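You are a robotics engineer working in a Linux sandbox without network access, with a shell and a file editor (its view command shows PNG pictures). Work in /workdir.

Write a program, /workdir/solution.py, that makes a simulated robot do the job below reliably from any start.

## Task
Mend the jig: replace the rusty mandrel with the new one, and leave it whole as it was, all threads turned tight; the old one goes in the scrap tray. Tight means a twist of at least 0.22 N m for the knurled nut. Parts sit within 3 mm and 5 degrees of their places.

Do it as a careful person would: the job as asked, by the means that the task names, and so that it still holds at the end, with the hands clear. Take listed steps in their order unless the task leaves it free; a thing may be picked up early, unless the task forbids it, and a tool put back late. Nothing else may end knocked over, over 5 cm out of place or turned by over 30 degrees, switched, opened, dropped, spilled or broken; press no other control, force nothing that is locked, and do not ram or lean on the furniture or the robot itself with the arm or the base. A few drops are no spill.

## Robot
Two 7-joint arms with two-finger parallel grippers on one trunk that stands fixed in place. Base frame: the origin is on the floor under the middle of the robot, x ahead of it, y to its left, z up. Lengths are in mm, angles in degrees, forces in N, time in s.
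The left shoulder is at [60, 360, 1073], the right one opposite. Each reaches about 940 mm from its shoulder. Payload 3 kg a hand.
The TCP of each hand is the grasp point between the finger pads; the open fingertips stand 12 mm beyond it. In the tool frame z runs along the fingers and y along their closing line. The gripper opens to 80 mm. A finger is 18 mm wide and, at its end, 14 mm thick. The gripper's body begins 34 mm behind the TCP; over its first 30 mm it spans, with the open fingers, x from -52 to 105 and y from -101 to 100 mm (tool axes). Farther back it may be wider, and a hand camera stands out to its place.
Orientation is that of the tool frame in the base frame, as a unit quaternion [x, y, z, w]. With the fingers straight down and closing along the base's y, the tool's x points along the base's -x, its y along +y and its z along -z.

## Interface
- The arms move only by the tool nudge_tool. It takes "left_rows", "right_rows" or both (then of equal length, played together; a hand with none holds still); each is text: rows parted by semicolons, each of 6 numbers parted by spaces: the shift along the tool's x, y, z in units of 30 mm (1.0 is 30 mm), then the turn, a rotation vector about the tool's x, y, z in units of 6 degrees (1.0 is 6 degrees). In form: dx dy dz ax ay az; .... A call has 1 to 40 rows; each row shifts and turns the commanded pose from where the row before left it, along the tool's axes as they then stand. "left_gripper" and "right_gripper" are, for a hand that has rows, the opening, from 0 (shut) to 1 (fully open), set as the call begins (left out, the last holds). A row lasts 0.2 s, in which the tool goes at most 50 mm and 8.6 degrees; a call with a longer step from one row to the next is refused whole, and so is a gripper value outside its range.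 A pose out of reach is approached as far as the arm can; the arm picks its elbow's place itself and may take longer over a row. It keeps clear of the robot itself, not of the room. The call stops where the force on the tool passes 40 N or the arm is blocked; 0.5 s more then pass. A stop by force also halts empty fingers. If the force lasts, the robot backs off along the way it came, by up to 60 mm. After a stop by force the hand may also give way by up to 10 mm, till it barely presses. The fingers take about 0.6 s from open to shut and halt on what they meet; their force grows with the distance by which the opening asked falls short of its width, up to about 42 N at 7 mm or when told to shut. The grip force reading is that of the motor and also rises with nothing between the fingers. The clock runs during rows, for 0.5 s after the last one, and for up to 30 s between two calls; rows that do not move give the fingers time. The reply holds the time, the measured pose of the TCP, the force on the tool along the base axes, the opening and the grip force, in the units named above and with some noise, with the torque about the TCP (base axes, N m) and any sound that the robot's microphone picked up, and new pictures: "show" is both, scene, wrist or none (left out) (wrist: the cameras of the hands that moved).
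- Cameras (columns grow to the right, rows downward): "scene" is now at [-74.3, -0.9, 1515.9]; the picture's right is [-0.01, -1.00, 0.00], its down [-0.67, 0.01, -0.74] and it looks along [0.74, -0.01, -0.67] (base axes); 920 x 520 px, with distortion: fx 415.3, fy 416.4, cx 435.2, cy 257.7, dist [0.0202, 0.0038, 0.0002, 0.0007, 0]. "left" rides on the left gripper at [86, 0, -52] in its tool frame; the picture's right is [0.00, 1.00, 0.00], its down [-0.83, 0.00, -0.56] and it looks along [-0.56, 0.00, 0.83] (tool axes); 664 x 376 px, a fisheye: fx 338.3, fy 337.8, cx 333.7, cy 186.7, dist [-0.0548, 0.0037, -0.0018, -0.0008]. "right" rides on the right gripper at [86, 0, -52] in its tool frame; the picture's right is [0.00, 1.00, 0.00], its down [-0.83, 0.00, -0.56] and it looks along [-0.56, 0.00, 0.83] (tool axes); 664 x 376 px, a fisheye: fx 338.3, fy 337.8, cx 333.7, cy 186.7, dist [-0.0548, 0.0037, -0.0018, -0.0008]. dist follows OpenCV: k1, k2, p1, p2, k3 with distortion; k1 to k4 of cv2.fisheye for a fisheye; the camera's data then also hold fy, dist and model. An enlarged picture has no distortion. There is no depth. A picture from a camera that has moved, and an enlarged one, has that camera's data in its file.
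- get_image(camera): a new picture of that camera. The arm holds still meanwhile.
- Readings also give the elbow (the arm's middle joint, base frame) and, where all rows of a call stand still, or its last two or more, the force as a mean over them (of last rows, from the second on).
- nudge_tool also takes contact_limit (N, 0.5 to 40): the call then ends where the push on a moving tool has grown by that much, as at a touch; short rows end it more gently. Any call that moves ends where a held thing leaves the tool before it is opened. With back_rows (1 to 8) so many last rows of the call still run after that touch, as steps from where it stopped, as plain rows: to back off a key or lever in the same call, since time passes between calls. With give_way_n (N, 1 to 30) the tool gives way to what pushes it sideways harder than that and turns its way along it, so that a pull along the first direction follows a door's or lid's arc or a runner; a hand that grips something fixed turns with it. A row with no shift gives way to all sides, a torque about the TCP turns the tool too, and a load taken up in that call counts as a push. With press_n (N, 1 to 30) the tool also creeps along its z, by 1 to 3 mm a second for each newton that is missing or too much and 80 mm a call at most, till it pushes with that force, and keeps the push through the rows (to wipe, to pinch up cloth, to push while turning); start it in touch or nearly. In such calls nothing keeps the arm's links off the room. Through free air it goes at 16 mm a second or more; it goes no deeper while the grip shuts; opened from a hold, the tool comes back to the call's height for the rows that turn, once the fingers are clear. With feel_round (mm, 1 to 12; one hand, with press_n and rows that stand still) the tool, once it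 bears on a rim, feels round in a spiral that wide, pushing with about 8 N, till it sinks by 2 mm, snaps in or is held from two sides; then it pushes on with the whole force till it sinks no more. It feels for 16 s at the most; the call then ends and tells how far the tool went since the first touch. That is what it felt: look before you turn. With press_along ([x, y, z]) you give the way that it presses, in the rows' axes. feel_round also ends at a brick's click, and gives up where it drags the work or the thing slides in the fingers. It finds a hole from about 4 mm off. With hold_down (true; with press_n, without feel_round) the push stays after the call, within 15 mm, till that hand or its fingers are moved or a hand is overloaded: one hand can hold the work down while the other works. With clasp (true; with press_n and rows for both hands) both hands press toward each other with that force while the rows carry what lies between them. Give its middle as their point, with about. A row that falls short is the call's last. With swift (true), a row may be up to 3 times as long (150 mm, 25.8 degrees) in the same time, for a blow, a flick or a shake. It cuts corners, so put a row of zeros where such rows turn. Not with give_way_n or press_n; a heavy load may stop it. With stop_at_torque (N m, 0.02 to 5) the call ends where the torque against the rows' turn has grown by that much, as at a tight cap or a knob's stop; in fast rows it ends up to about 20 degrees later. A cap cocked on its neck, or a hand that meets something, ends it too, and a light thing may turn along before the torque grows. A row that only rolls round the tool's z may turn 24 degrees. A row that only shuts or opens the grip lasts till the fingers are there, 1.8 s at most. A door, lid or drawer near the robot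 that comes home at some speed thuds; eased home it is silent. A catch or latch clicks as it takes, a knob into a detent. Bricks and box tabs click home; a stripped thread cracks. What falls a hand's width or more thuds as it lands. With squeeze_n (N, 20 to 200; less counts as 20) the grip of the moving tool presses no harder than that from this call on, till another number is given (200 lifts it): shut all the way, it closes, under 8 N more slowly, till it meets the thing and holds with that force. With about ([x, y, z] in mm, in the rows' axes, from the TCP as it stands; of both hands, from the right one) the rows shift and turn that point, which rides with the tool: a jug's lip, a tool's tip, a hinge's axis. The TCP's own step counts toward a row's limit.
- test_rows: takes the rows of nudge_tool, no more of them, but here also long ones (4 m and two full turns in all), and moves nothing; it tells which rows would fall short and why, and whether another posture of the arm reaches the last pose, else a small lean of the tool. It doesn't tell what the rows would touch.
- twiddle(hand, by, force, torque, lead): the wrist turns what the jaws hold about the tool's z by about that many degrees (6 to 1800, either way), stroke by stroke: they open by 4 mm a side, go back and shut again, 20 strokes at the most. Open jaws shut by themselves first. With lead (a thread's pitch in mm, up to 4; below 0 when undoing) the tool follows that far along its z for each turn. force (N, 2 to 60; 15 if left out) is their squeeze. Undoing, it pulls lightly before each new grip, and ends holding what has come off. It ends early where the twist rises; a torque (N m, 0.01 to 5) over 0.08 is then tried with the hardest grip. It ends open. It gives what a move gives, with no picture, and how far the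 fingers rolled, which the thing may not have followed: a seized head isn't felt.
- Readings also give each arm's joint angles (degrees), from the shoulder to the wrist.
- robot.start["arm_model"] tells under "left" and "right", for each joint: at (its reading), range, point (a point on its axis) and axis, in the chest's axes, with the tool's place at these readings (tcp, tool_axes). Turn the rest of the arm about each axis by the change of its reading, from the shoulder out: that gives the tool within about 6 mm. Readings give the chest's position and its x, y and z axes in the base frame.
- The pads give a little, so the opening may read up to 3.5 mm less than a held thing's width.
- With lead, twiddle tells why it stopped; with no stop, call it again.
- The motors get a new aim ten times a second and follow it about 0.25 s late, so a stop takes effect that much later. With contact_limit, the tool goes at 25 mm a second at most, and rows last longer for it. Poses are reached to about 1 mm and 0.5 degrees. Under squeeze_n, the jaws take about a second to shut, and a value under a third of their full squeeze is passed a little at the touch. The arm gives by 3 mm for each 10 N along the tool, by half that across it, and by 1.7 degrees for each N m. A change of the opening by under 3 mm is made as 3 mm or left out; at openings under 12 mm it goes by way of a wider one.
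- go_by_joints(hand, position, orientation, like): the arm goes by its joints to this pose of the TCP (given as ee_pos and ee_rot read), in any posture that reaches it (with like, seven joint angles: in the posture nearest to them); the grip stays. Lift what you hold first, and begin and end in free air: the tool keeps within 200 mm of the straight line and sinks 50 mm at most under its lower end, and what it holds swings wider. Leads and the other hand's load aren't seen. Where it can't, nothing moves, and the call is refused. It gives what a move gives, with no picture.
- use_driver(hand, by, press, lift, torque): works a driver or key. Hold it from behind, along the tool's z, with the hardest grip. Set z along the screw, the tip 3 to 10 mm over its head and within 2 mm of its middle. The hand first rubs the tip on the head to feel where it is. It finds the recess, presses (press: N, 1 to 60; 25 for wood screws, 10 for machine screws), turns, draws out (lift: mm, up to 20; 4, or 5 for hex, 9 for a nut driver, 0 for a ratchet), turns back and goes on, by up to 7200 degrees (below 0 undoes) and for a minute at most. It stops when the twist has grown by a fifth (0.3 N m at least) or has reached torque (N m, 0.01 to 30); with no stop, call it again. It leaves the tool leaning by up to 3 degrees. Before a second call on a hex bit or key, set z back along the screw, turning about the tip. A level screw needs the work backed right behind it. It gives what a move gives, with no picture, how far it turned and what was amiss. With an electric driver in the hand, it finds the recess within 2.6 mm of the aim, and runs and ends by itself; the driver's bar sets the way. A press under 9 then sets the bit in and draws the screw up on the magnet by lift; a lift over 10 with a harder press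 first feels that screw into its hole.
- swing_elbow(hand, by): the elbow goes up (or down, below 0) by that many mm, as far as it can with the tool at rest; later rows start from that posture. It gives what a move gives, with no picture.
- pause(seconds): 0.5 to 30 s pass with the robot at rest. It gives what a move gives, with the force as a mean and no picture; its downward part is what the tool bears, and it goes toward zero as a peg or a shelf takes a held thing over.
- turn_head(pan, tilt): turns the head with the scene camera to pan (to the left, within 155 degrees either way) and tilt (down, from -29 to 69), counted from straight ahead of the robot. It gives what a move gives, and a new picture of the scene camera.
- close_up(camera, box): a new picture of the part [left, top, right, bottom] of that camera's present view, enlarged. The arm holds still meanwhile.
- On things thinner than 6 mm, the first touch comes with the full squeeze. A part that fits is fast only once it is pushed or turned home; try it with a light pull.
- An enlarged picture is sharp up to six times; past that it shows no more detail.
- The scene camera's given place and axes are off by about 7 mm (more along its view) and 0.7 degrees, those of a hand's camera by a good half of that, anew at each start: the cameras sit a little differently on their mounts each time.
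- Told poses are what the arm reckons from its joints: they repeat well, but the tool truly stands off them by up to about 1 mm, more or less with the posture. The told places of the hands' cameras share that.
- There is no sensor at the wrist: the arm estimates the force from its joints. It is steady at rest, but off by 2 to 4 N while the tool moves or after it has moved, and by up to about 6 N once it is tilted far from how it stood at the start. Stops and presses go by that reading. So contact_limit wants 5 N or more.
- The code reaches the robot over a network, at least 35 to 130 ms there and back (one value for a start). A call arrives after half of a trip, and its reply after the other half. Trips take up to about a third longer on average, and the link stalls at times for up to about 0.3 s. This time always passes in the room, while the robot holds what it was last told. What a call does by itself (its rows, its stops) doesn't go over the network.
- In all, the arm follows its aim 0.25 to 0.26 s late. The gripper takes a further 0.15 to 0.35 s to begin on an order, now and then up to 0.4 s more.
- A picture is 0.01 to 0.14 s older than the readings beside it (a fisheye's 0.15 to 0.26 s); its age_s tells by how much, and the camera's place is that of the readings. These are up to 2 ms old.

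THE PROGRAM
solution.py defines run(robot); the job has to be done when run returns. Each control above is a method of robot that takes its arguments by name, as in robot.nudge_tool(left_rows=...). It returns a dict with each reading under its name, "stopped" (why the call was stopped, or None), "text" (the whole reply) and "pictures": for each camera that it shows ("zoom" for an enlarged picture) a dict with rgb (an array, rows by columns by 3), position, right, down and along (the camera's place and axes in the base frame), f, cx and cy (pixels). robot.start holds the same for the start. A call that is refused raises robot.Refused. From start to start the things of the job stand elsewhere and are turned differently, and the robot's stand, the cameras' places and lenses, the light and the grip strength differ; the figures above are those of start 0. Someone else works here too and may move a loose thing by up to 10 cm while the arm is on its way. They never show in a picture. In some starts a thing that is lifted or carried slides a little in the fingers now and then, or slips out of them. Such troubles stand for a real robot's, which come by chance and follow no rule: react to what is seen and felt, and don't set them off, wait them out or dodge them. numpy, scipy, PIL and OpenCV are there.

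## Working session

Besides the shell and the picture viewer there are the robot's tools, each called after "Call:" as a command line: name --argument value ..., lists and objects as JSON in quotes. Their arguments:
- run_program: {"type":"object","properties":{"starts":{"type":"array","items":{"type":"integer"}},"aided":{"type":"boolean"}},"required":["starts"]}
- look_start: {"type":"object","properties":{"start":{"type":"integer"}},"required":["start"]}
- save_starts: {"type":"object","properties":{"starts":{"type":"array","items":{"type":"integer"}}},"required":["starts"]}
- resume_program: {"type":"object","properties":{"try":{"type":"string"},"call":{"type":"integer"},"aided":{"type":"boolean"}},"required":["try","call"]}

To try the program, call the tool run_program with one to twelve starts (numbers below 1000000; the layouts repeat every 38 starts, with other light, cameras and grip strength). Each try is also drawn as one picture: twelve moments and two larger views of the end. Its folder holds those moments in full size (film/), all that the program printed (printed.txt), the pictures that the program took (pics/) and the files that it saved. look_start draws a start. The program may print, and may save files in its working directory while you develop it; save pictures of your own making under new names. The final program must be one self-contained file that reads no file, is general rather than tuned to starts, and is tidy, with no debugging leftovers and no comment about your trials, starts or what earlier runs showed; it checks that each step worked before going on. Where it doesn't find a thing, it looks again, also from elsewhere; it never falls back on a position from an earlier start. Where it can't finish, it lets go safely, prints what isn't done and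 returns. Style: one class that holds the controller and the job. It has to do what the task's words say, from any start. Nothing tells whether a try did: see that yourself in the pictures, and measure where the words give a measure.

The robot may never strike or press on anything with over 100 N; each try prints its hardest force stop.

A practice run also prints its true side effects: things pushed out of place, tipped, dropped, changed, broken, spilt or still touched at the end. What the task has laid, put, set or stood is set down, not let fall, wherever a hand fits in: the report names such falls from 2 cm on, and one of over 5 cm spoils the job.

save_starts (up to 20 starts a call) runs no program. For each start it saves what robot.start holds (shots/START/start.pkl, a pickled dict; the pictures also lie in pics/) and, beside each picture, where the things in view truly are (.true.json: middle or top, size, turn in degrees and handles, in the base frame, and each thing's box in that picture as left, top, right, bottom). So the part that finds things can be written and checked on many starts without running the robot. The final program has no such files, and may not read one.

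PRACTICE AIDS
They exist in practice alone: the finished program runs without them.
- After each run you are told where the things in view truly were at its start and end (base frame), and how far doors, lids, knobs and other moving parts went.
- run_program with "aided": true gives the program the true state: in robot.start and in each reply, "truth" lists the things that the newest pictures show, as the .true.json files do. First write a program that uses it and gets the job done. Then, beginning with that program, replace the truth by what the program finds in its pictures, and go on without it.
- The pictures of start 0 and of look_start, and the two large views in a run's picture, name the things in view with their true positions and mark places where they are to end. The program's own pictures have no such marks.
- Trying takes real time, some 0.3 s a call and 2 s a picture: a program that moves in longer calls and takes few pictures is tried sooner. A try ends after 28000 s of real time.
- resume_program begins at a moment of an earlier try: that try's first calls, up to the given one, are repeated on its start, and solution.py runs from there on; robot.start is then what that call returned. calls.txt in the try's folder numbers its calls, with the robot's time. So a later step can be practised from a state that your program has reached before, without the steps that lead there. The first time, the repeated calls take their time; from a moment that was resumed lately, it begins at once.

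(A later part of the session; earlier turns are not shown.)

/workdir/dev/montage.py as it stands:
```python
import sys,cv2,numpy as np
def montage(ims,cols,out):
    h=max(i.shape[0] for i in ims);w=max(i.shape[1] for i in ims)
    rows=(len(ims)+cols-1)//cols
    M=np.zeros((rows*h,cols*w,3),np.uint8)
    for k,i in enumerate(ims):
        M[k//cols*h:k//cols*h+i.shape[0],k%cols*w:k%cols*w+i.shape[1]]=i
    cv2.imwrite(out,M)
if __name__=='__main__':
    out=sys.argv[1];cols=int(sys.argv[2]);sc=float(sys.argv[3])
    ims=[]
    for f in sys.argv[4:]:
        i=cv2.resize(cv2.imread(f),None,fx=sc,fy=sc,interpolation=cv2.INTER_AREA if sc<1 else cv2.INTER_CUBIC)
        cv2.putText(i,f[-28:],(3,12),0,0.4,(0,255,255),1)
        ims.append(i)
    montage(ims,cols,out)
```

View /workdir/dev/m.png

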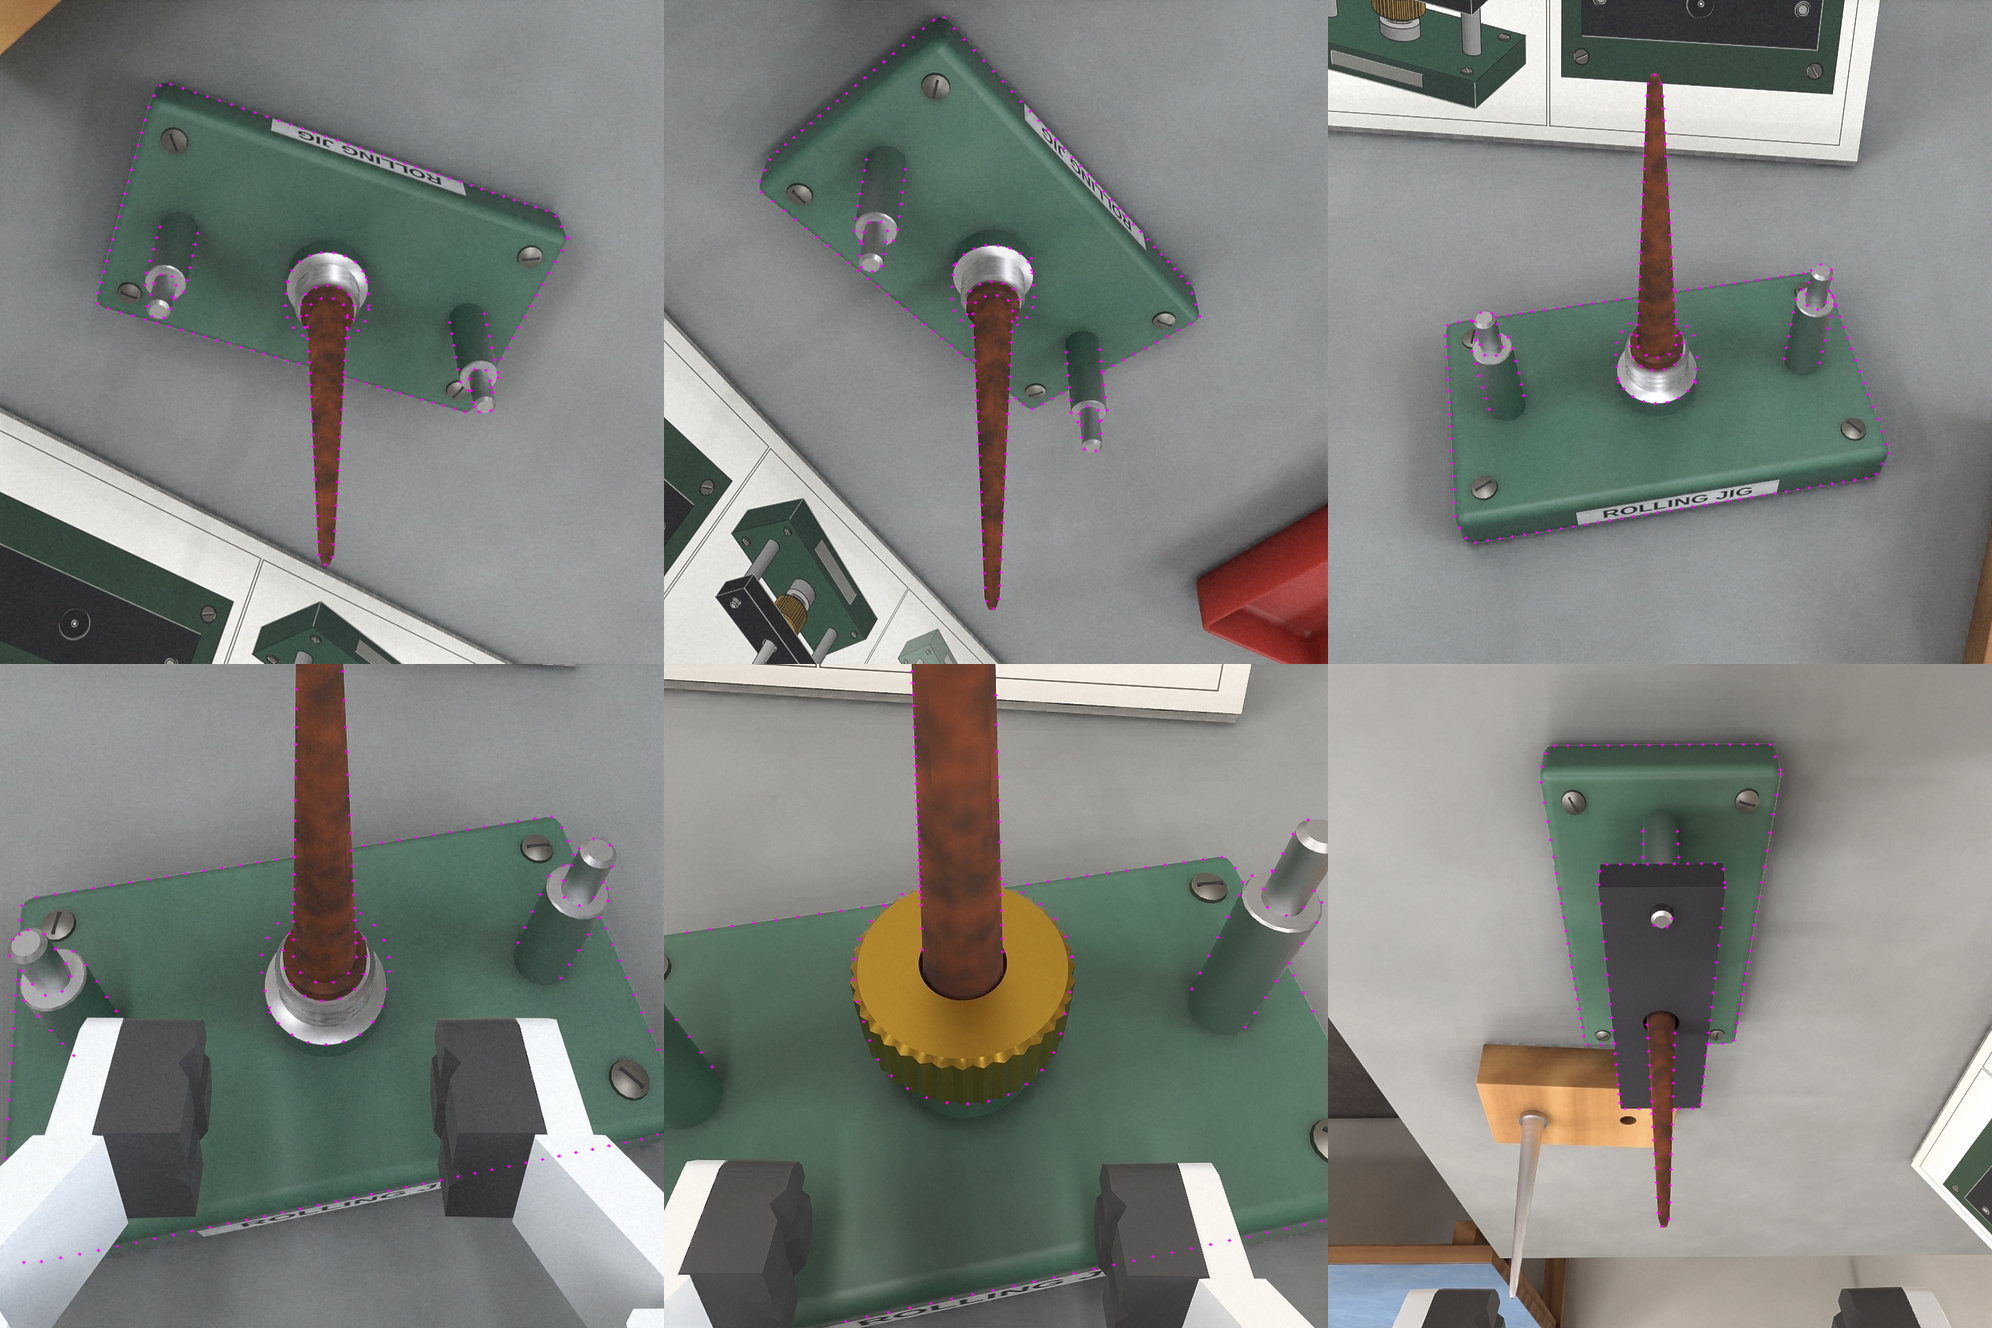

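```bash
cd /workdir && ls -la . src dev && cat src/a_geometry.py && cat src/b_vision.py
```

```text
.:
total 40
drwxr-xr-x  8 agent agent 4096 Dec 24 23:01 .
drwxr-xr-x 22 root  root  4096 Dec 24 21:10 ..
drwxr-xr-x  2 agent agent 4096 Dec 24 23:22 dev
drwxr-xr-x  2 agent agent 4096 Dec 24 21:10 pics
drwxr-xr-x 46 agent agent 4096 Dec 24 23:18 runs
drwxr-xr-x 40 agent agent 4096 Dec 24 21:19 shots
-rw-r--r--  1 agent agent 6852 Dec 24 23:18 solution.py
drwxr-xr-x  2 agent agent 4096 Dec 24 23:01 src
drwxr-xr-x  3 agent agent 4096 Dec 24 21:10 start0

dev:
total 9572
drwxr-xr-x 2 agent agent    4096 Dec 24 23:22 .
drwxr-xr-x 8 agent agent    4096 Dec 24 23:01 ..
-rw-r--r-- 1 agent agent    5428 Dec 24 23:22 dims.py
-rw-r--r-- 1 agent agent     683 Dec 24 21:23 e1.py
-rw-r--r-- 1 agent agent    1833 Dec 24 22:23 e10.py
-rw-r--r-- 1 agent agent    2550 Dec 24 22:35 e11.py
-rw-r--r-- 1 agent agent     845 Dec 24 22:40 e12.py
-rw-r--r-- 1 agent agent    1531 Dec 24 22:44 e13.py
-rw-r--r-- 1 agent agent     938 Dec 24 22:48 e14.py
-rw-r--r-- 1 agent agent    1834 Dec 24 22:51 e15.py
-rw-r--r-- 1 agent agent    1875 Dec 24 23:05 e16.py
-rw-r--r-- 1 agent agent     724 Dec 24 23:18 e17.py
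-rw-r--r-- 1 agent agent     866 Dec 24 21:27 e2.py
-rw-r--r-- 1 agent agent     788 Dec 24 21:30 e3.py
-rw-r--r-- 1 agent agent     861 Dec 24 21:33 e4.py
-rw-r--r-- 1 agent agent    1390 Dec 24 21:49 e5.py
-rw-r--r-- 1 agent agent     842 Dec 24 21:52 e6.py
-rw-r--r-- 1 agent agent    1545 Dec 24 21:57 e7.py
-rw-r--r-- 1 agent agent    1101 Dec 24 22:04 e8.py
-rw-r--r-- 1 agent agent    1407 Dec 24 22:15 e9.py
-rw-r--r-- 1 agent agent     583 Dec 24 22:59 edge.py
-rw-r--r-- 1 agent agent     758 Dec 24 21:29 k1.py
-rw-r--r-- 1 agent agent     787 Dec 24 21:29 k2.py
-rw-r--r-- 1 agent agent     794 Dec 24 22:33 k3.py
-rw-r--r-- 1 agent agent     807 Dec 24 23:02 k4.py
-rw-r--r-- 1 agent agent     684 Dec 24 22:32 lay.py
-rw-r--r-- 1 agent agent    6128 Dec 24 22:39 lib.py
-rw-r--r-- 1 agent agent 3668021 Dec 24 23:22 m.png
-rw-r--r-- 1 agent agent 2058201 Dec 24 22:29 m1.png
-rw-r--r-- 1 agent agent 3933839 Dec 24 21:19 m2.png
-rwxr-xr-x 1 agent agent     133 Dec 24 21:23 mk.sh
-rw-r--r-- 1 agent agent     667 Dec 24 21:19 montage.py
-rw-r--r-- 1 agent agent     530 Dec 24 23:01 v1.py
-rw-r--r-- 1 agent agent    1193 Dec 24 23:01 vt.py

src:
total 24
drwxr-xr-x 2 agent agent 4096 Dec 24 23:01 .
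drwxr-xr-x 8 agent agent 4096 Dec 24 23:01 ..
-rw-r--r-- 1 agent agent 4229 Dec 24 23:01 a_geometry.py
-rw-r--r-- 1 agent agent 6055 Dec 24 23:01 b_vision.py
import itertools
from collections import namedtuple

import cv2
import numpy as np
from scipy.spatial import ConvexHull
from scipy.spatial.transform import Rotation

# Lengths are in mm and angles in degrees; a pose is a 4 x 4 matrix in the base frame.
X, Y, Z = np.eye(3)


def unit(vector):
    return np.asarray(vector, float) / np.linalg.norm(vector)


def turn(vector):
    """The rotation matrix of a rotation vector."""
    return cv2.Rodrigues(np.radians(np.asarray(vector, float)))[0]


def turn_vector(rotation):
    return Rotation.from_matrix(rotation).as_rotvec(degrees=True)


def pose(position=(0, 0, 0), rotation=np.eye(3)):
    result = np.eye(4)
    result[:3, :3], result[:3, 3] = rotation, position
    return result


def apply(place, points):
    return np.asarray(points, float) @ place[:3, :3].T + place[:3, 3]


def shifted(place, shift, by=(0, 0, 0)):
    """The pose, shifted and turned about its own origin, both along the base axes."""
    return pose(place[:3, 3] + shift, turn(by) @ place[:3, :3])


def heading(azimuth):
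    return turn(azimuth * Z) @ X


def azimuth_of(vector):
    return np.degrees(np.arctan2(vector[1], vector[0]))


def angle(a, b):
    return np.degrees(np.arccos(np.clip(unit(a) @ unit(b), -1, 1)))


def pointing(azimuth, dip):
    """Tool axes with the fingers dipped along a heading and the camera on top or ahead."""
    return turn(azimuth * Z) @ turn(dip * Y) @ np.column_stack([Z, -Y, X])


def line(start, end, mm, degrees=8.0):
    """Poses that lead evenly from one pose to another, without the first."""
    shift, by = end[:3, 3] - start[:3, 3], turn_vector(end[:3, :3] @ start[:3, :3].T)
    count = int(np.ceil(max(np.linalg.norm(shift) / mm, np.linalg.norm(by) / degrees, 1)))
    return [shifted(start, shift * k / count, by * k / count) for k in range(1, count + 1)]


# A shape is a list of convex pieces. A hue weighs log RGB so that the piece stands out;
# steel has none, and any edge counts for it.
Piece = namedtuple("Piece", "points planes hue")
GREEN, RED, BLACK = (-1.6, 1.6, 0), (1, -1, 0), (-0.4, -0.4, -0.4)
WOOD, BRASS, RUST, STEEL = (1.2, 0, -1.2), (0.4, 0.4, -0.8), (1.6, -1.6, 0), (0, 0, 0)


def piece(points, hue):
    return Piece(points, np.unique(ConvexHull(points).equations.round(5), axis=0), hue)


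def lathe(hue, *profile, y=0.0):
    """A round piece about z, from pairs of height and radius."""
    ring = np.array([heading(a) for a in range(0, 360, 12)])
    return piece(np.vstack([ring * radius + (0, y, z) for z, radius in profile]), hue)


def block(hue, x, y, z, corner=0.0, bevel=0.0):
    """A box between the given limits, with round upright corners and round top edges."""
    points = []
    for quarter, (i, j) in enumerate([(1, 1), (0, 1), (0, 0), (1, 0)]):
        centre = np.array([x[i] - corner * (2 * i - 1), y[j] - corner * (2 * j - 1), 0])
        for a in (0, 30, 60, 90):
            out = heading(90 * quarter + a)
            points.append(centre + corner * out + z[0] * Z)
            for b in np.radians([0, 45, 90]):
                points.append(centre + (corner - bevel + bevel * np.cos(b)) * out
                              + (z[1] - bevel + bevel * np.sin(b)) * Z)
    return piece(np.unique(np.round(points, 4), axis=0), hue)


def placed(shape, place):
    """The pieces of a shape, moved to a pose."""
    back = np.linalg.inv(place)
    return [Piece(apply(place, p.points), p.planes @ back, p.hue) for p in shape]


def mandrel(hue):
    return [lathe(hue, (-66, 5), (-48, 5)), lathe(hue, (-48, 9), (-44, 9)),
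            lathe(hue, *zip(np.linspace(-44, 66, 6), np.linspace(6, 1.75, 6)))]


SHAPES = {
    "jig": [block(GREEN, (-40, 40), (-75, 75), (0, 16), 3, 3),
            lathe(GREEN, (16, 13), (30, 13)), lathe(STEEL, (30, 12), (42, 12)),
            *[lathe(STEEL, (16, 6), (56, 6), y=y) for y in (-50, 50)],
            *[lathe(STEEL, (56, 3.2), (71, 3.2), (72, 2.2), y=y) for y in (-50, 50)]],
    "rest": [block(BLACK, (-20, 20), (-64, 64), (-6, 6))],
    "nut": [lathe(BRASS, (-8, 17.2), (8, 17.2))],
    "old": mandrel(RUST),
    "new": mandrel(STEEL),
    "holder": [block(WOOD, (-60, 60), (-35, 35), (0, 30))],
    "tray": [block(RED, (-95, 95), (-50, 50), (0, 30), 8, 0)],
}


def axes_of(picture):
    return np.column_stack([picture["right"], picture["down"], picture["along"]])


def project(view, points):
    """Pixels and depths of points in an enlarged picture."""
    local = (np.asarray(points, float) - view.eye[:3, 3]) @ view.eye[:3, :3]
    return view.focal * local[..., :2] / local[..., 2:] + view.centre, local[..., 2]


View = namedtuple("View", "image eye focal centre")
Match = namedtuple("Match", "place weights spread quality")


def hidden(eye, points, pieces):
    """Which points lie in or behind one of the pieces."""
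    result = np.zeros(len(points), bool)
    for blocker in pieces:
        start = blocker.planes[:, :3] @ eye + blocker.planes[:, 3] + 0.15
        rate = (points - eye) @ blocker.planes[:, :3].T
        cross = -start / np.where(np.abs(rate) < 1e-9, 1e-9, rate)
        enter = np.where(rate < 0, cross, 0).max(axis=1)
        result |= enter < np.minimum(np.where(rate >= 0, cross, 1).min(axis=1), 1)
    return result


def outline(view, pieces, blockers, count=260):
    """Visible points on the outlines of the pieces, with outward normals and hues."""
    height, width = view.image.shape[:2]
    points, normals, hues = [np.zeros((0, 3))], [np.zeros((0, 2))], [np.zeros((0, 3))]
    for part in pieces:
        corners = part.points[(part.points - view.eye[:3, 3]) @ view.eye[:3, 2] > 15]
        if len(corners) < 4:
            continue
        pixels = project(view, corners)[0]
        order = cv2.convexHull(pixels.astype(np.float32), returnPoints=False).ravel()
        after = np.roll(order, -1)
        sides = pixels[after] - pixels[order]
        lengths = np.linalg.norm(sides, axis=1) + 1e-9
        ends = np.cumsum(lengths)
        marks = np.arange(0.5, ends[-1], 1.5)
        side = np.searchsorted(ends, marks)
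        share = ((ends[side] - marks) / lengths[side])[:, None]
        points.append(share * corners[order[side]] + (1 - share) * corners[after[side]])
        normals.append(sides[side, ::-1] * (1, -1) / lengths[side, None])
        hues.append(np.tile(part.hue, (len(side), 1)))
    points, normals, hues = np.vstack(points), np.vstack(normals), np.vstack(hues)
    pixels = project(view, points)[0]
    keep = np.flatnonzero(((pixels > 5) & (pixels < (width - 6, height - 6))).all(axis=1))
    keep = keep[::max(1, len(keep) // count)]
    keep = keep[~hidden(view.eye[:3, 3], points[keep], [*pieces, *blockers])]
    return points[keep], normals[keep], hues[keep]


def sample(image, pixels):
    pixels = pixels.astype(np.float32)
    return cv2.remap(image, pixels[..., 0], pixels[..., 1], cv2.INTER_LINEAR,
                     borderMode=cv2.BORDER_REPLICATE)


def contrast(image, pixels, normals, hues, gap):
    """How well the step across each pixel suits an outline of that hue."""
    step = sample(image, pixels - gap * normals) - sample(image, pixels + gap * normals)
    return np.where(hues.any(axis=-1), (step * hues).sum(axis=-1), np.abs(step).max(axis=-1))


def motion(view, points, origin):
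    """How the points' pixels move with a shift and a turn about the origin: n x 2 x 6."""
    pixels = project(view, points)[0]
    moves = [*np.eye(3), *[np.radians(np.cross(axis, points - origin)) for axis in np.eye(3)]]
    return np.stack([project(view, points + 0.01 * move)[0] - pixels for move in moves], -1) / 0.01


def match(view, shape, guess, doubt, blockers=()):
    """Fits a shape's outline to a picture.

    The columns of doubt are the ways in which the guess may be off (a shift and a turn, one
    standard deviation each). The result tells how much of each was needed, what doubt remains
    about these weights, and the share of the outline that lies on an edge.
    """
    count = doubt.shape[1]
    weights, random = np.zeros(count), np.random.default_rng(0)
    failed = Match(guess, weights, np.eye(count), 0.0)

    def state():
        offset = doubt @ weights
        place = shifted(guess, offset[:3], offset[3:])
        points, normals, hues = outline(view, placed(shape, place), blockers)
        return place, points, normals, hues, motion(view, points, place[:3, 3]) @ doubt

    for reach in (1.5, 0.6, 0.25, 0.1):
        place, points, normals, hues, slope = state()
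        if len(points) < 25:
            return failed
        tries = random.normal(0, reach, (1200, count))
        tries[0] = 0
        moves = np.einsum("nij,tj->tni", slope, tries)
        blur = float(np.clip(moves.std() / 9, 0.8, 6))
        steps = contrast(cv2.GaussianBlur(view.image, (0, 0), blur),
                         project(view, points)[0] + moves, normals, hues, 1.2 * blur)
        scores = np.tanh(steps / 0.25).mean(axis=1) - 0.002 * ((weights + tries) ** 2).sum(axis=1)
        weights = weights + tries[scores.argmax()]

    image = cv2.GaussianBlur(view.image, (0, 0), 0.8)
    for reach in (7, 5, 3, 3):
        place, points, normals, hues, slope = state()
        if len(points) < 25:
            return failed
        pixels, depths = project(view, points)
        offsets = np.arange(-reach - 1, reach + 1.1, 0.25)
        steps = contrast(image, pixels + offsets[:, None, None] * normals, normals, hues, 1.2)
        best = (steps * np.exp(-0.5 * (offsets[:, None] / (1.5 * reach)) ** 2)).argmax(axis=0)
        misses, strengths = offsets[best], steps[best, np.arange(len(best))]
        noise = np.hypot(0.35, 0.2 * view.focal / depths)
        clear = strengths > np.where(hues.any(axis=1), 0.1, 0.04)
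        rows = np.einsum("ni,nij->nj", normals, slope)
        change = np.zeros(count)
        for _ in range(4):
            errors = (misses - rows @ change) / noise
            trust = clear * np.tanh(strengths / 0.2) / (1 + (errors / 1.5) ** 2) / noise ** 2
            trust *= min(1, 50 / len(points))
            spread = np.linalg.inv(rows.T @ (trust[:, None] * rows) + np.eye(count))
            change = spread @ (rows.T @ (trust * misses) - weights)
        weights = weights + change
    return Match(state()[0], weights, spread, float(np.mean(clear & (np.abs(errors) < 2.5))))
```

```bash
cd /workdir && cat dev/lib.py && cat dev/vt.py && cat dev/dims.py && cat dev/lay.py
```

```text
import numpy as np, cv2, pickle, json
from scipy.spatial.transform import Rotation as Rot
np.set_printoptions(precision=2,suppress=True,linewidth=160)
def unit(v):
    v=np.asarray(v,float);return v/np.linalg.norm(v)
def rot(axis,deg): return Rot.from_rotvec(unit(axis)*np.radians(deg)).as_matrix()
def frame(z,x):
    z=unit(z);x=np.asarray(x,float);x=unit(x-z*(x@z));return np.column_stack([x,np.cross(z,x),z])
def side(az,dip,cam_up=True):
    a,d=np.radians([az,dip])
    z=np.array([np.cos(a)*np.cos(d),np.sin(a)*np.cos(d),-np.sin(d)])
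    x=np.array([np.cos(a)*np.sin(d),np.sin(a)*np.sin(d),np.cos(d)])
    return frame(z,x if cam_up else -x)
class Kin:
    def __init__(s,start,hand):
        m=start['arm_model'][hand]
        s.at=np.array(m['at']);s.rng=np.array(m['range']);C=np.array(start['chest axes']).T;c=np.array(start['chest position'])
        s.pt=np.array(m['point'])@C.T+c;s.ax=np.array(m['axis'])@C.T;s.ax/=np.linalg.norm(s.ax,axis=1)[:,None]
        s.tcp=C@np.array(m['tcp'])+c;s.R0=Rot.from_matrix(C@np.array(m['tool_axes']).T).as_matrix()
    def fk(s,q):
        R=np.eye(3);t=np.zeros(3);P=[];A=[]
        for i in range(7):
            P.append(R@s.pt[i]+t);A.append(R@s.ax[i])
            r=cv2.Rodrigues(s.ax[i]*np.radians(q[i]-s.at[i]))[0]
            t=t+R@(s.pt[i]-r@s.pt[i]);R=R@r
        return R@s.tcp+t,R@s.R0,np.array(P),np.array(A)
    def ik(s,p,R,q0,it=80,margin=3):
        q=np.array(q0,float)
        for k in range(it):
            p1,R1,P,A=s.fk(q)
            e=np.r_[(p-p1)/300,cv2.Rodrigues(R@R1.T)[0].ravel()]
            if np.linalg.norm(e)<1e-3: return q,True
            J=np.vstack([np.cross(A,p1-P).T/300,A.T])
            dq=J.T@np.linalg.solve(J@J.T+1e-3*np.eye(6),e)
            dq*=min(1,0.3/np.abs(dq).max())
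            q=np.clip(q+np.degrees(dq),s.rng[:,0]+margin,s.rng[:,1]-margin)
        return q,False
class Dev:
    def __init__(s,robot):
        s.r=robot;s.T=truth(robot.start);s.last=dict(robot.start);s.cmd={h:s.meas(h) for h in ('left','right')}
    def upd(s,r,show=True):
        s.last.update({k:v for k,v in r.items() if k!='pictures'})
        for l in r['text'].split(chr(10)):
            if not l.startswith(('left','right','time_s','chest','head','taken','stops so')) and 'times;' not in l and 'changed by as much' not in l: print('   >>',r.get('time_s'),l[:200])
        if 'truth' in r: s.T.update(truth(r))
        return r
    def pose(s,h): return s.cmd[h]
    def meas(s,h):
        return np.array(s.last[h+'_ee_pos'],float),Rot.from_quat(s.last[h+'_ee_rot']).as_matrix()
    def rows(s,h,path):
        p,R=s.pose(h);out=[]
        for p1,R1 in path:
            out.append(' '.join('%.5f'%v for v in np.r_[R.T@(p1-p)/30,Rot.from_matrix(R.T@R1).as_rotvec(degrees=True)/6]));p,R=p1,R1
        return ';'.join(out)
    def line(s,h,p1,R1=None,mm=30,deg=7):
        p,R=s.pose(h);p1=np.array(p1,float);R1=R if R1 is None else R1
        w=Rot.from_matrix(R1@R.T).as_rotvec()
        n=int(max(1,np.ceil(np.linalg.norm(p1-p)/mm),np.ceil(np.degrees(np.linalg.norm(w))/deg)))
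        return [(p+(p1-p)*k/n,Rot.from_rotvec(w*k/n).as_matrix()@R) for k in range(1,n+1)]
    def play(s,h,path,grip=None,**kw):
        for i in range(0,len(path),40):
            a={h+'_rows':s.rows(h,path[i:i+40])}
            if grip is not None:a[h+'_gripper']=min(1,grip/80)
            r=s.upd(s.r.nudge_tool(**a,**kw))
            s.cmd[h]=s.meas(h) if r['stopped'] else path[i:i+40][-1]
            if r['stopped']:break
        return r
    def move(s,h,p,R=None,mm=30,deg=7,grip=None,**kw):
        return s.play(h,s.line(h,p,R,mm,deg),grip,**kw)
    def both(s,tl,tr,mm=45,deg=8,**kw):
        n=max(len(s.line('left',*tl,mm,deg)),len(s.line('right',*tr,mm,deg)));a={}
        for h,(p1,R1) in (('left',tl),('right',tr)):
            p,R=s.cmd[h]=s.meas(h);p1=np.array(p1,float);w=Rot.from_matrix(R1@R.T).as_rotvec()
            a[h+'_rows']=s.rows(h,[(p+(p1-p)*k/n,Rot.from_rotvec(w*k/n).as_matrix()@R) for k in range(1,n+1)]);s.cmd[h]=(p1,R1)
        return s.upd(s.r.nudge_tool(**a,**kw))
    def grip(s,h,w,n=4,**kw):
        return s.upd(s.r.nudge_tool(**{h+'_rows':';'.join(['0 0 0 0 0 0']*n),h+'_gripper':w/80},**kw))
    def joints(s,h,p,R,like=None):
        kw={} if like is None else dict(like=[float(v) for v in like])
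        r=s.upd(s.r.go_by_joints(hand=h,position=[float(v) for v in p],orientation=[float(v) for v in Rot.from_matrix(R).as_quat()],**kw))
        s.cmd[h]=(np.array(p,float),R);return r
    def say(s,h,tag='',r=None):
        L=s.last;p,R=s.meas(h);c,C=s.cmd[h]
        print(tag,'t',L['time_s'],p,'err',p-c,Rot.from_matrix(R@C.T).as_rotvec(degrees=True),'F',L[h+'_contact_force'],'T',L[h+'_ft_torque'],'w',L[h+'_grip_width'],L[h+'_finger_force'],'q',np.round(L[h+'_joint angles']).astype(int),(L.get('stopped') or '')[:90],*[l for l in L['text'].split(chr(10)) if 'sound' in l or 'hear' in l])
    def cam(s,c):
        r=s.upd(s.r.get_image(camera=c));return r['pictures'][c]
    def zoom(s,c,P,rad,pic=None):
        pic=pic or s.cam(c)
        u=project(pic,P);d=np.linalg.norm(np.array(P)-pic['position']);h=rad*pic['f']/d
        H,W=pic['rgb'].shape[:2]
        b=[max(0,u[0]-h),max(0,u[1]-h),min(W,u[0]+h),min(H,u[1]+h)]
        return s.r.close_up(camera=c,box=[int(round(v)) for v in b])['pictures']['zoom']
def project(pic,P):
    P=np.asarray(P,float);M=np.array([pic['right'],pic['down'],pic['along']]);q=(P.reshape(-1,3)-pic['position'])@M.T
    x=q[:,:2]/q[:,2:];r2=(x**2).sum(1,keepdims=True);m=pic.get('model')
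    if m=='fisheye':
        r=np.hypot(q[:,0],q[:,1])[:,None]+1e-9;t=np.arctan2(r,q[:,2:]);k=pic['dist']
        x=q[:,:2]/r*t*(1+k[0]*t**2+k[1]*t**4+k[2]*t**6+k[3]*t**8)
    elif m=='radial':
        k=pic['dist'];x=x*(1+k[0]*r2+k[1]*r2**2)
    u=x*[pic['f'],pic.get('fy',pic['f'])]+[pic['cx'],pic['cy']]
    return u.reshape(P.shape[:-1]+(2,))
def load(f):
    p=json.load(open(f[:-4]+'.json'));p={k:(np.array(v) if isinstance(v,list) else v) for k,v in p.items()};p['rgb']=cv2.imread(f)[:,:,::-1].copy();return p
def truth(r):
    return {t['name']:t for t in r['truth'] if 'centre' in t}
import sys,glob,json,time;sys.path.insert(0,'/workdir/dev')
exec(open('/workdir/src/a_geometry.py').read()+open('/workdir/src/b_vision.py').read())
from lib import load
from lay import L
from montage import montage
np.set_printoptions(precision=2,suppress=True,linewidth=170)
def view_of(f):
    p=load(f)
    return View(np.log(p['rgb'].astype(np.float32)+15),pose(p['position'],Rotation.from_matrix(axes_of(p)).as_matrix()),p['f'],np.array([p['cx'],p['cy']]))
def cam_doubt(v,place,t=4,r=0.4):
    C=v.eye[:3,:3];arm=place[:3,3]-v.eye[:3,3]
    A=np.zeros((6,6));A[:3,:3]=-C*t;A[:3,3:]=-np.radians(np.cross(C.T,arm).T)*r;A[3:,3:]=-C*r
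    return A
def draw(v,items,blockers=()):
    im=np.clip(np.exp(v.image)-15,0,255).astype(np.uint8)[:,:,::-1].copy()
    for shape,place in items:
        pts,n,h=outline(v,placed(shape,place),blockers)
        for u in project(v,pts)[0]: cv2.circle(im,tuple(int(round(x*16)) for x in u),14,(255,0,255),-1,cv2.LINE_AA,4)
    return im
def at(shape,off): return placed(shape,pose(off))
WHOLE=SHAPES['jig']+at(SHAPES['nut'],(0,0,44))+at(SHAPES['old'],(0,0,90))
def jigpos(s): return np.r_[(L[s].get('knurled nut') or L[s]['paper rest'])['centre'][:2],720]
exec(open('/workdir/dev/vt.py').read())
def blk(hue,hx,hy,z0,z1,c,b,taper=0):
    pts=[]
    for q,(i,j) in enumerate([(1,1),(-1,1),(-1,-1),(1,-1)]):
        ce=np.array([i*(hx-c),j*(hy-c),0])
        for a in (0,30,60,90):
            o=heading(90*q+a);pts.append(ce+(c-taper)*o+z0*Z)
            for t in np.radians([0,45,90]): pts.append(ce+(c-b+b*np.cos(t))*o+(z1-b+b*np.sin(t))*Z)
    return piece(np.array(pts),hue)
def samples(v,pieces,blockers):
    pts,n,h=outline(v,pieces,blockers,500)
    # tie every sample to its two nearest hull vertices
    ref=[]
    segs=[]
    for k,p in enumerate(pieces):
        ok=np.flatnonzero((p.points-v.eye[:3,3])@v.eye[:3,2]>15)
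        if len(ok)<4: continue
        o=ok[cv2.convexHull(project(v,p.points[ok])[0].astype(np.float32),returnPoints=False).ravel()]
        segs+=[(k,a,b) for a,b in zip(o,np.roll(o,-1))]
    off=np.r_[0,np.cumsum([len(p.points) for p in pieces])];allp=np.vstack([p.points for p in pieces])
    ia=np.array([off[k]+a for k,a,b in segs]);ib=np.array([off[k]+b for k,a,b in segs]);A=allp[ia];B=allp[ib]
    t=np.clip(((pts[:,None]-A)*(B-A)).sum(-1)/(((B-A)**2).sum(-1)+1e-12),0,1)
    dd=np.linalg.norm(A+t[...,None]*(B-A)-pts[:,None],axis=-1);k=dd.argmin(1)
    return pts,n,h,ia[k],ib[k],t[np.arange(len(k)),k]
def solve(P,build,data,reaches,sig=None,per=(0.4,0.05)):
    """data: (file, camera key, base pose, kind)"""
    names=list(P);x=np.array([P[n] for n in names],float);x0=x.copy();keys=sorted({d[1] for d in data});n=len(names)
    V=[view_of(d[0]) for d in data];N=n+6*len(keys)+6*len(data);z=np.zeros(N);z[:n]=x
    pri=np.r_[[ (sig or {}).get(k,3.) for k in names],np.tile([5,5,5,.5,.5,.5],len(keys)),np.tile([per[0]]*3+[per[1]]*3,len(data))];z0=z.copy()
    def view(i,z):
        c=z[n+6*keys.index(data[i][1]):][:6];return V[i]._replace(eye=V[i].eye@pose(c[:3],turn(c[3:])))
    def place(i,z):
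        e=z[n+6*len(keys)+6*i:][:6];return shifted(data[i][2],e[:3],e[3:])
    seen=set()
    for i,d in enumerate(data):
        if d[1] in seen: continue
        seen.add(d[1]);m=match(V[i],build(P,d[3]),d[2],cam_doubt(V[i],d[2]));z[n+6*keys.index(d[1]):][:6]=m.weights*[4,4,4,.4,.4,.4]
    for reach in reaches:
        rows=[];res=[];wts=[];shapes={}
        def shp(kind,j):
            if (kind,j) not in shapes:
                y=z[:n].copy()
                if j is not None:y[j]+=0.02
                shapes[kind,j]=build(dict(zip(names,y)),kind)
            return shapes[kind,j]
        for i,d in enumerate(data):
            v=view(i,z);pl=place(i,z);pts,nr,h,ia,ib,t=samples(v,placed(shp(d[3],None),pl),[])
            u,dep=project(v,pts);im=cv2.GaussianBlur(v.image,(0,0),.8);of=np.arange(-reach,reach+.1,.25)
            st=contrast(im,u+of[:,None,None]*nr,nr,h,1.2);b=(st*np.exp(-.5*(of[:,None]/(1.5*reach))**2)).argmax(0);S=st[b,np.arange(len(b))]
            Jm=np.zeros((len(pts),N))
            def pix(j,v,pl):
                a=np.vstack([p.points for p in shp(d[3],j)]);return project(v,apply(pl,a[ia]*(1-t[:,None])+a[ib]*t[:,None]))[0]
            u0=pix(None,v,pl)
            for j in range(n): Jm[:,j]=((pix(j,v,pl)-u0)*nr).sum(1)/.02
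            for j in [*range(n+6*keys.index(d[1]),n+6*keys.index(d[1])+6),*range(n+6*len(keys)+6*i,n+6*len(keys)+6*i+6)]:
                y=z.copy();y[j]+=.01;Jm[:,j]=((pix(None,view(i,y),place(i,y))-u0)*nr).sum(1)/.01
            rows.append(Jm);res.append(of[b]);wts.append((S>.08)*np.tanh(S/.2))
        Jm=np.vstack(rows);r=np.concatenate(res);w0=np.concatenate(wts);dz=np.zeros(N)
        for _ in range(5):
            e=r-Jm@dz;w=w0/(1+(e/(0.25*reach))**2)/4
            dz=np.linalg.solve(Jm.T@(w[:,None]*Jm)+np.diag(pri**-2.),Jm.T@(w*r)-(z-z0)/pri**2)
        z+=dz
    print({k:round(float(v),2) for k,v in zip(names,z)},'med',np.median(np.abs(e)))
    for k,key in enumerate(keys[:4]): print(key,z[n+6*k:][:6])
    Q=dict(zip(names,z[:n]));return Q,[draw(view(i,z),[(build(Q,d[3]),place(i,z))]) for i,d in enumerate(data)],z[n+6*len(keys):].reshape(-1,6)
def mand(P,hue,z):
    return [lathe(hue,(z,P['sr']),(z+18,P['sr'])),lathe(hue,(z+18,9),(z+P['ct'],9)),lathe(hue,*zip(np.linspace(z+P['ct'],z+P['t1'],6),np.linspace(P['r0'],P['r1'],6)),(z+132,P['r2']))]
def jig(P,kind):
    s=[blk(GREEN,P['hx'],P['hy'],0,P['bh'],P['c'],P['b']),lathe(STEEL,(P['bh'],P['fr']),(P['ft'],P['fr'])),lathe(STEEL,(P['ft'],P['tr']),(42,P['tr']))]
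    for y in(-P['py'],P['py']):
        s+=[lathe(STEEL,(P['bh'],P['pr']),(56,P['pr']),y=y),lathe(STEEL,(56,P['nr']),(P['nt']-1,P['nr']),(P['nt'],P['nr']-1),y=y)]
    if 'o' in kind:s+=mand(P,RUST,24)
    if 'n' in kind:s+=[lathe(BRASS,(36,P['nut']),(52,P['nut']))]
    if 'r' in kind:s+=[blk(BLACK,20,64,56,68,.02,.01)]
    return s
if __name__=='__main__':
    P=dict(hx=44,hy=80,bh=16,c=3.5,b=3,fr=14,ft=30,tr=11,py=54,pr=6.5,nr=3.5,nt=72,sr=5,ct=22,r0=6,r1=2,t1=130,r2=1,nut=17.3)
    g=pose(jigpos(22));r='runs/019_start22/pics/';q='runs/020_start22/pics/'
    data=[(r+f'{k}_zoom.png','R',g,'o') for k in(105,110,114,120)]+[(q+'131_zoom.png','R',g,'o'),(q+'156_zoom.png','R',g,''),('runs/016_start22/pics/028_zoom.png','L',g,'on'),('runs/016_start22/pics/032_zoom.png','L',g,'on')]
    for s in(2,3,4,6,10,11,12,13): data.append((f'runs/018_start{s}/pics/005_zoom.png',f'l{s}',pose(jigpos(s)),'onr'))
    Q,ims,per=solve(P,jig,data,[16,14,12,10,8,6,5,4,3,3]);print(per[:8])
    montage([ims[k] for k in (0,1,3,4,7,8)],3,'dev/m.png')
import json,numpy as np
L={}
for s in range(38):
    T={}
    import glob
    for f in glob.glob(f'/workdir/shots/{s}/pics/*.true.json'):
        for t in json.load(open(f))['things']:
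            if 'centre' in t:T[t['name']]=t
    L[s]=T
if __name__=='__main__':
  for s,T in L.items():
    J=np.array((T.get('knurled nut') or T.get('paper rest') or T['rusty mandrel'])['centre'][:2])
    g=lambda n:(tuple((np.array(T[n]['centre'][:2])-J).astype(int).tolist()),int(T[n]['yaw'])) if n in T else None
    print(s,J,'new',g('new mandrel'),'tray',g('scrap tray'),[n for n in T if n not in('new mandrel','scrap tray','knurled nut','paper rest','rusty mandrel','mandrel holder')] or '')
```

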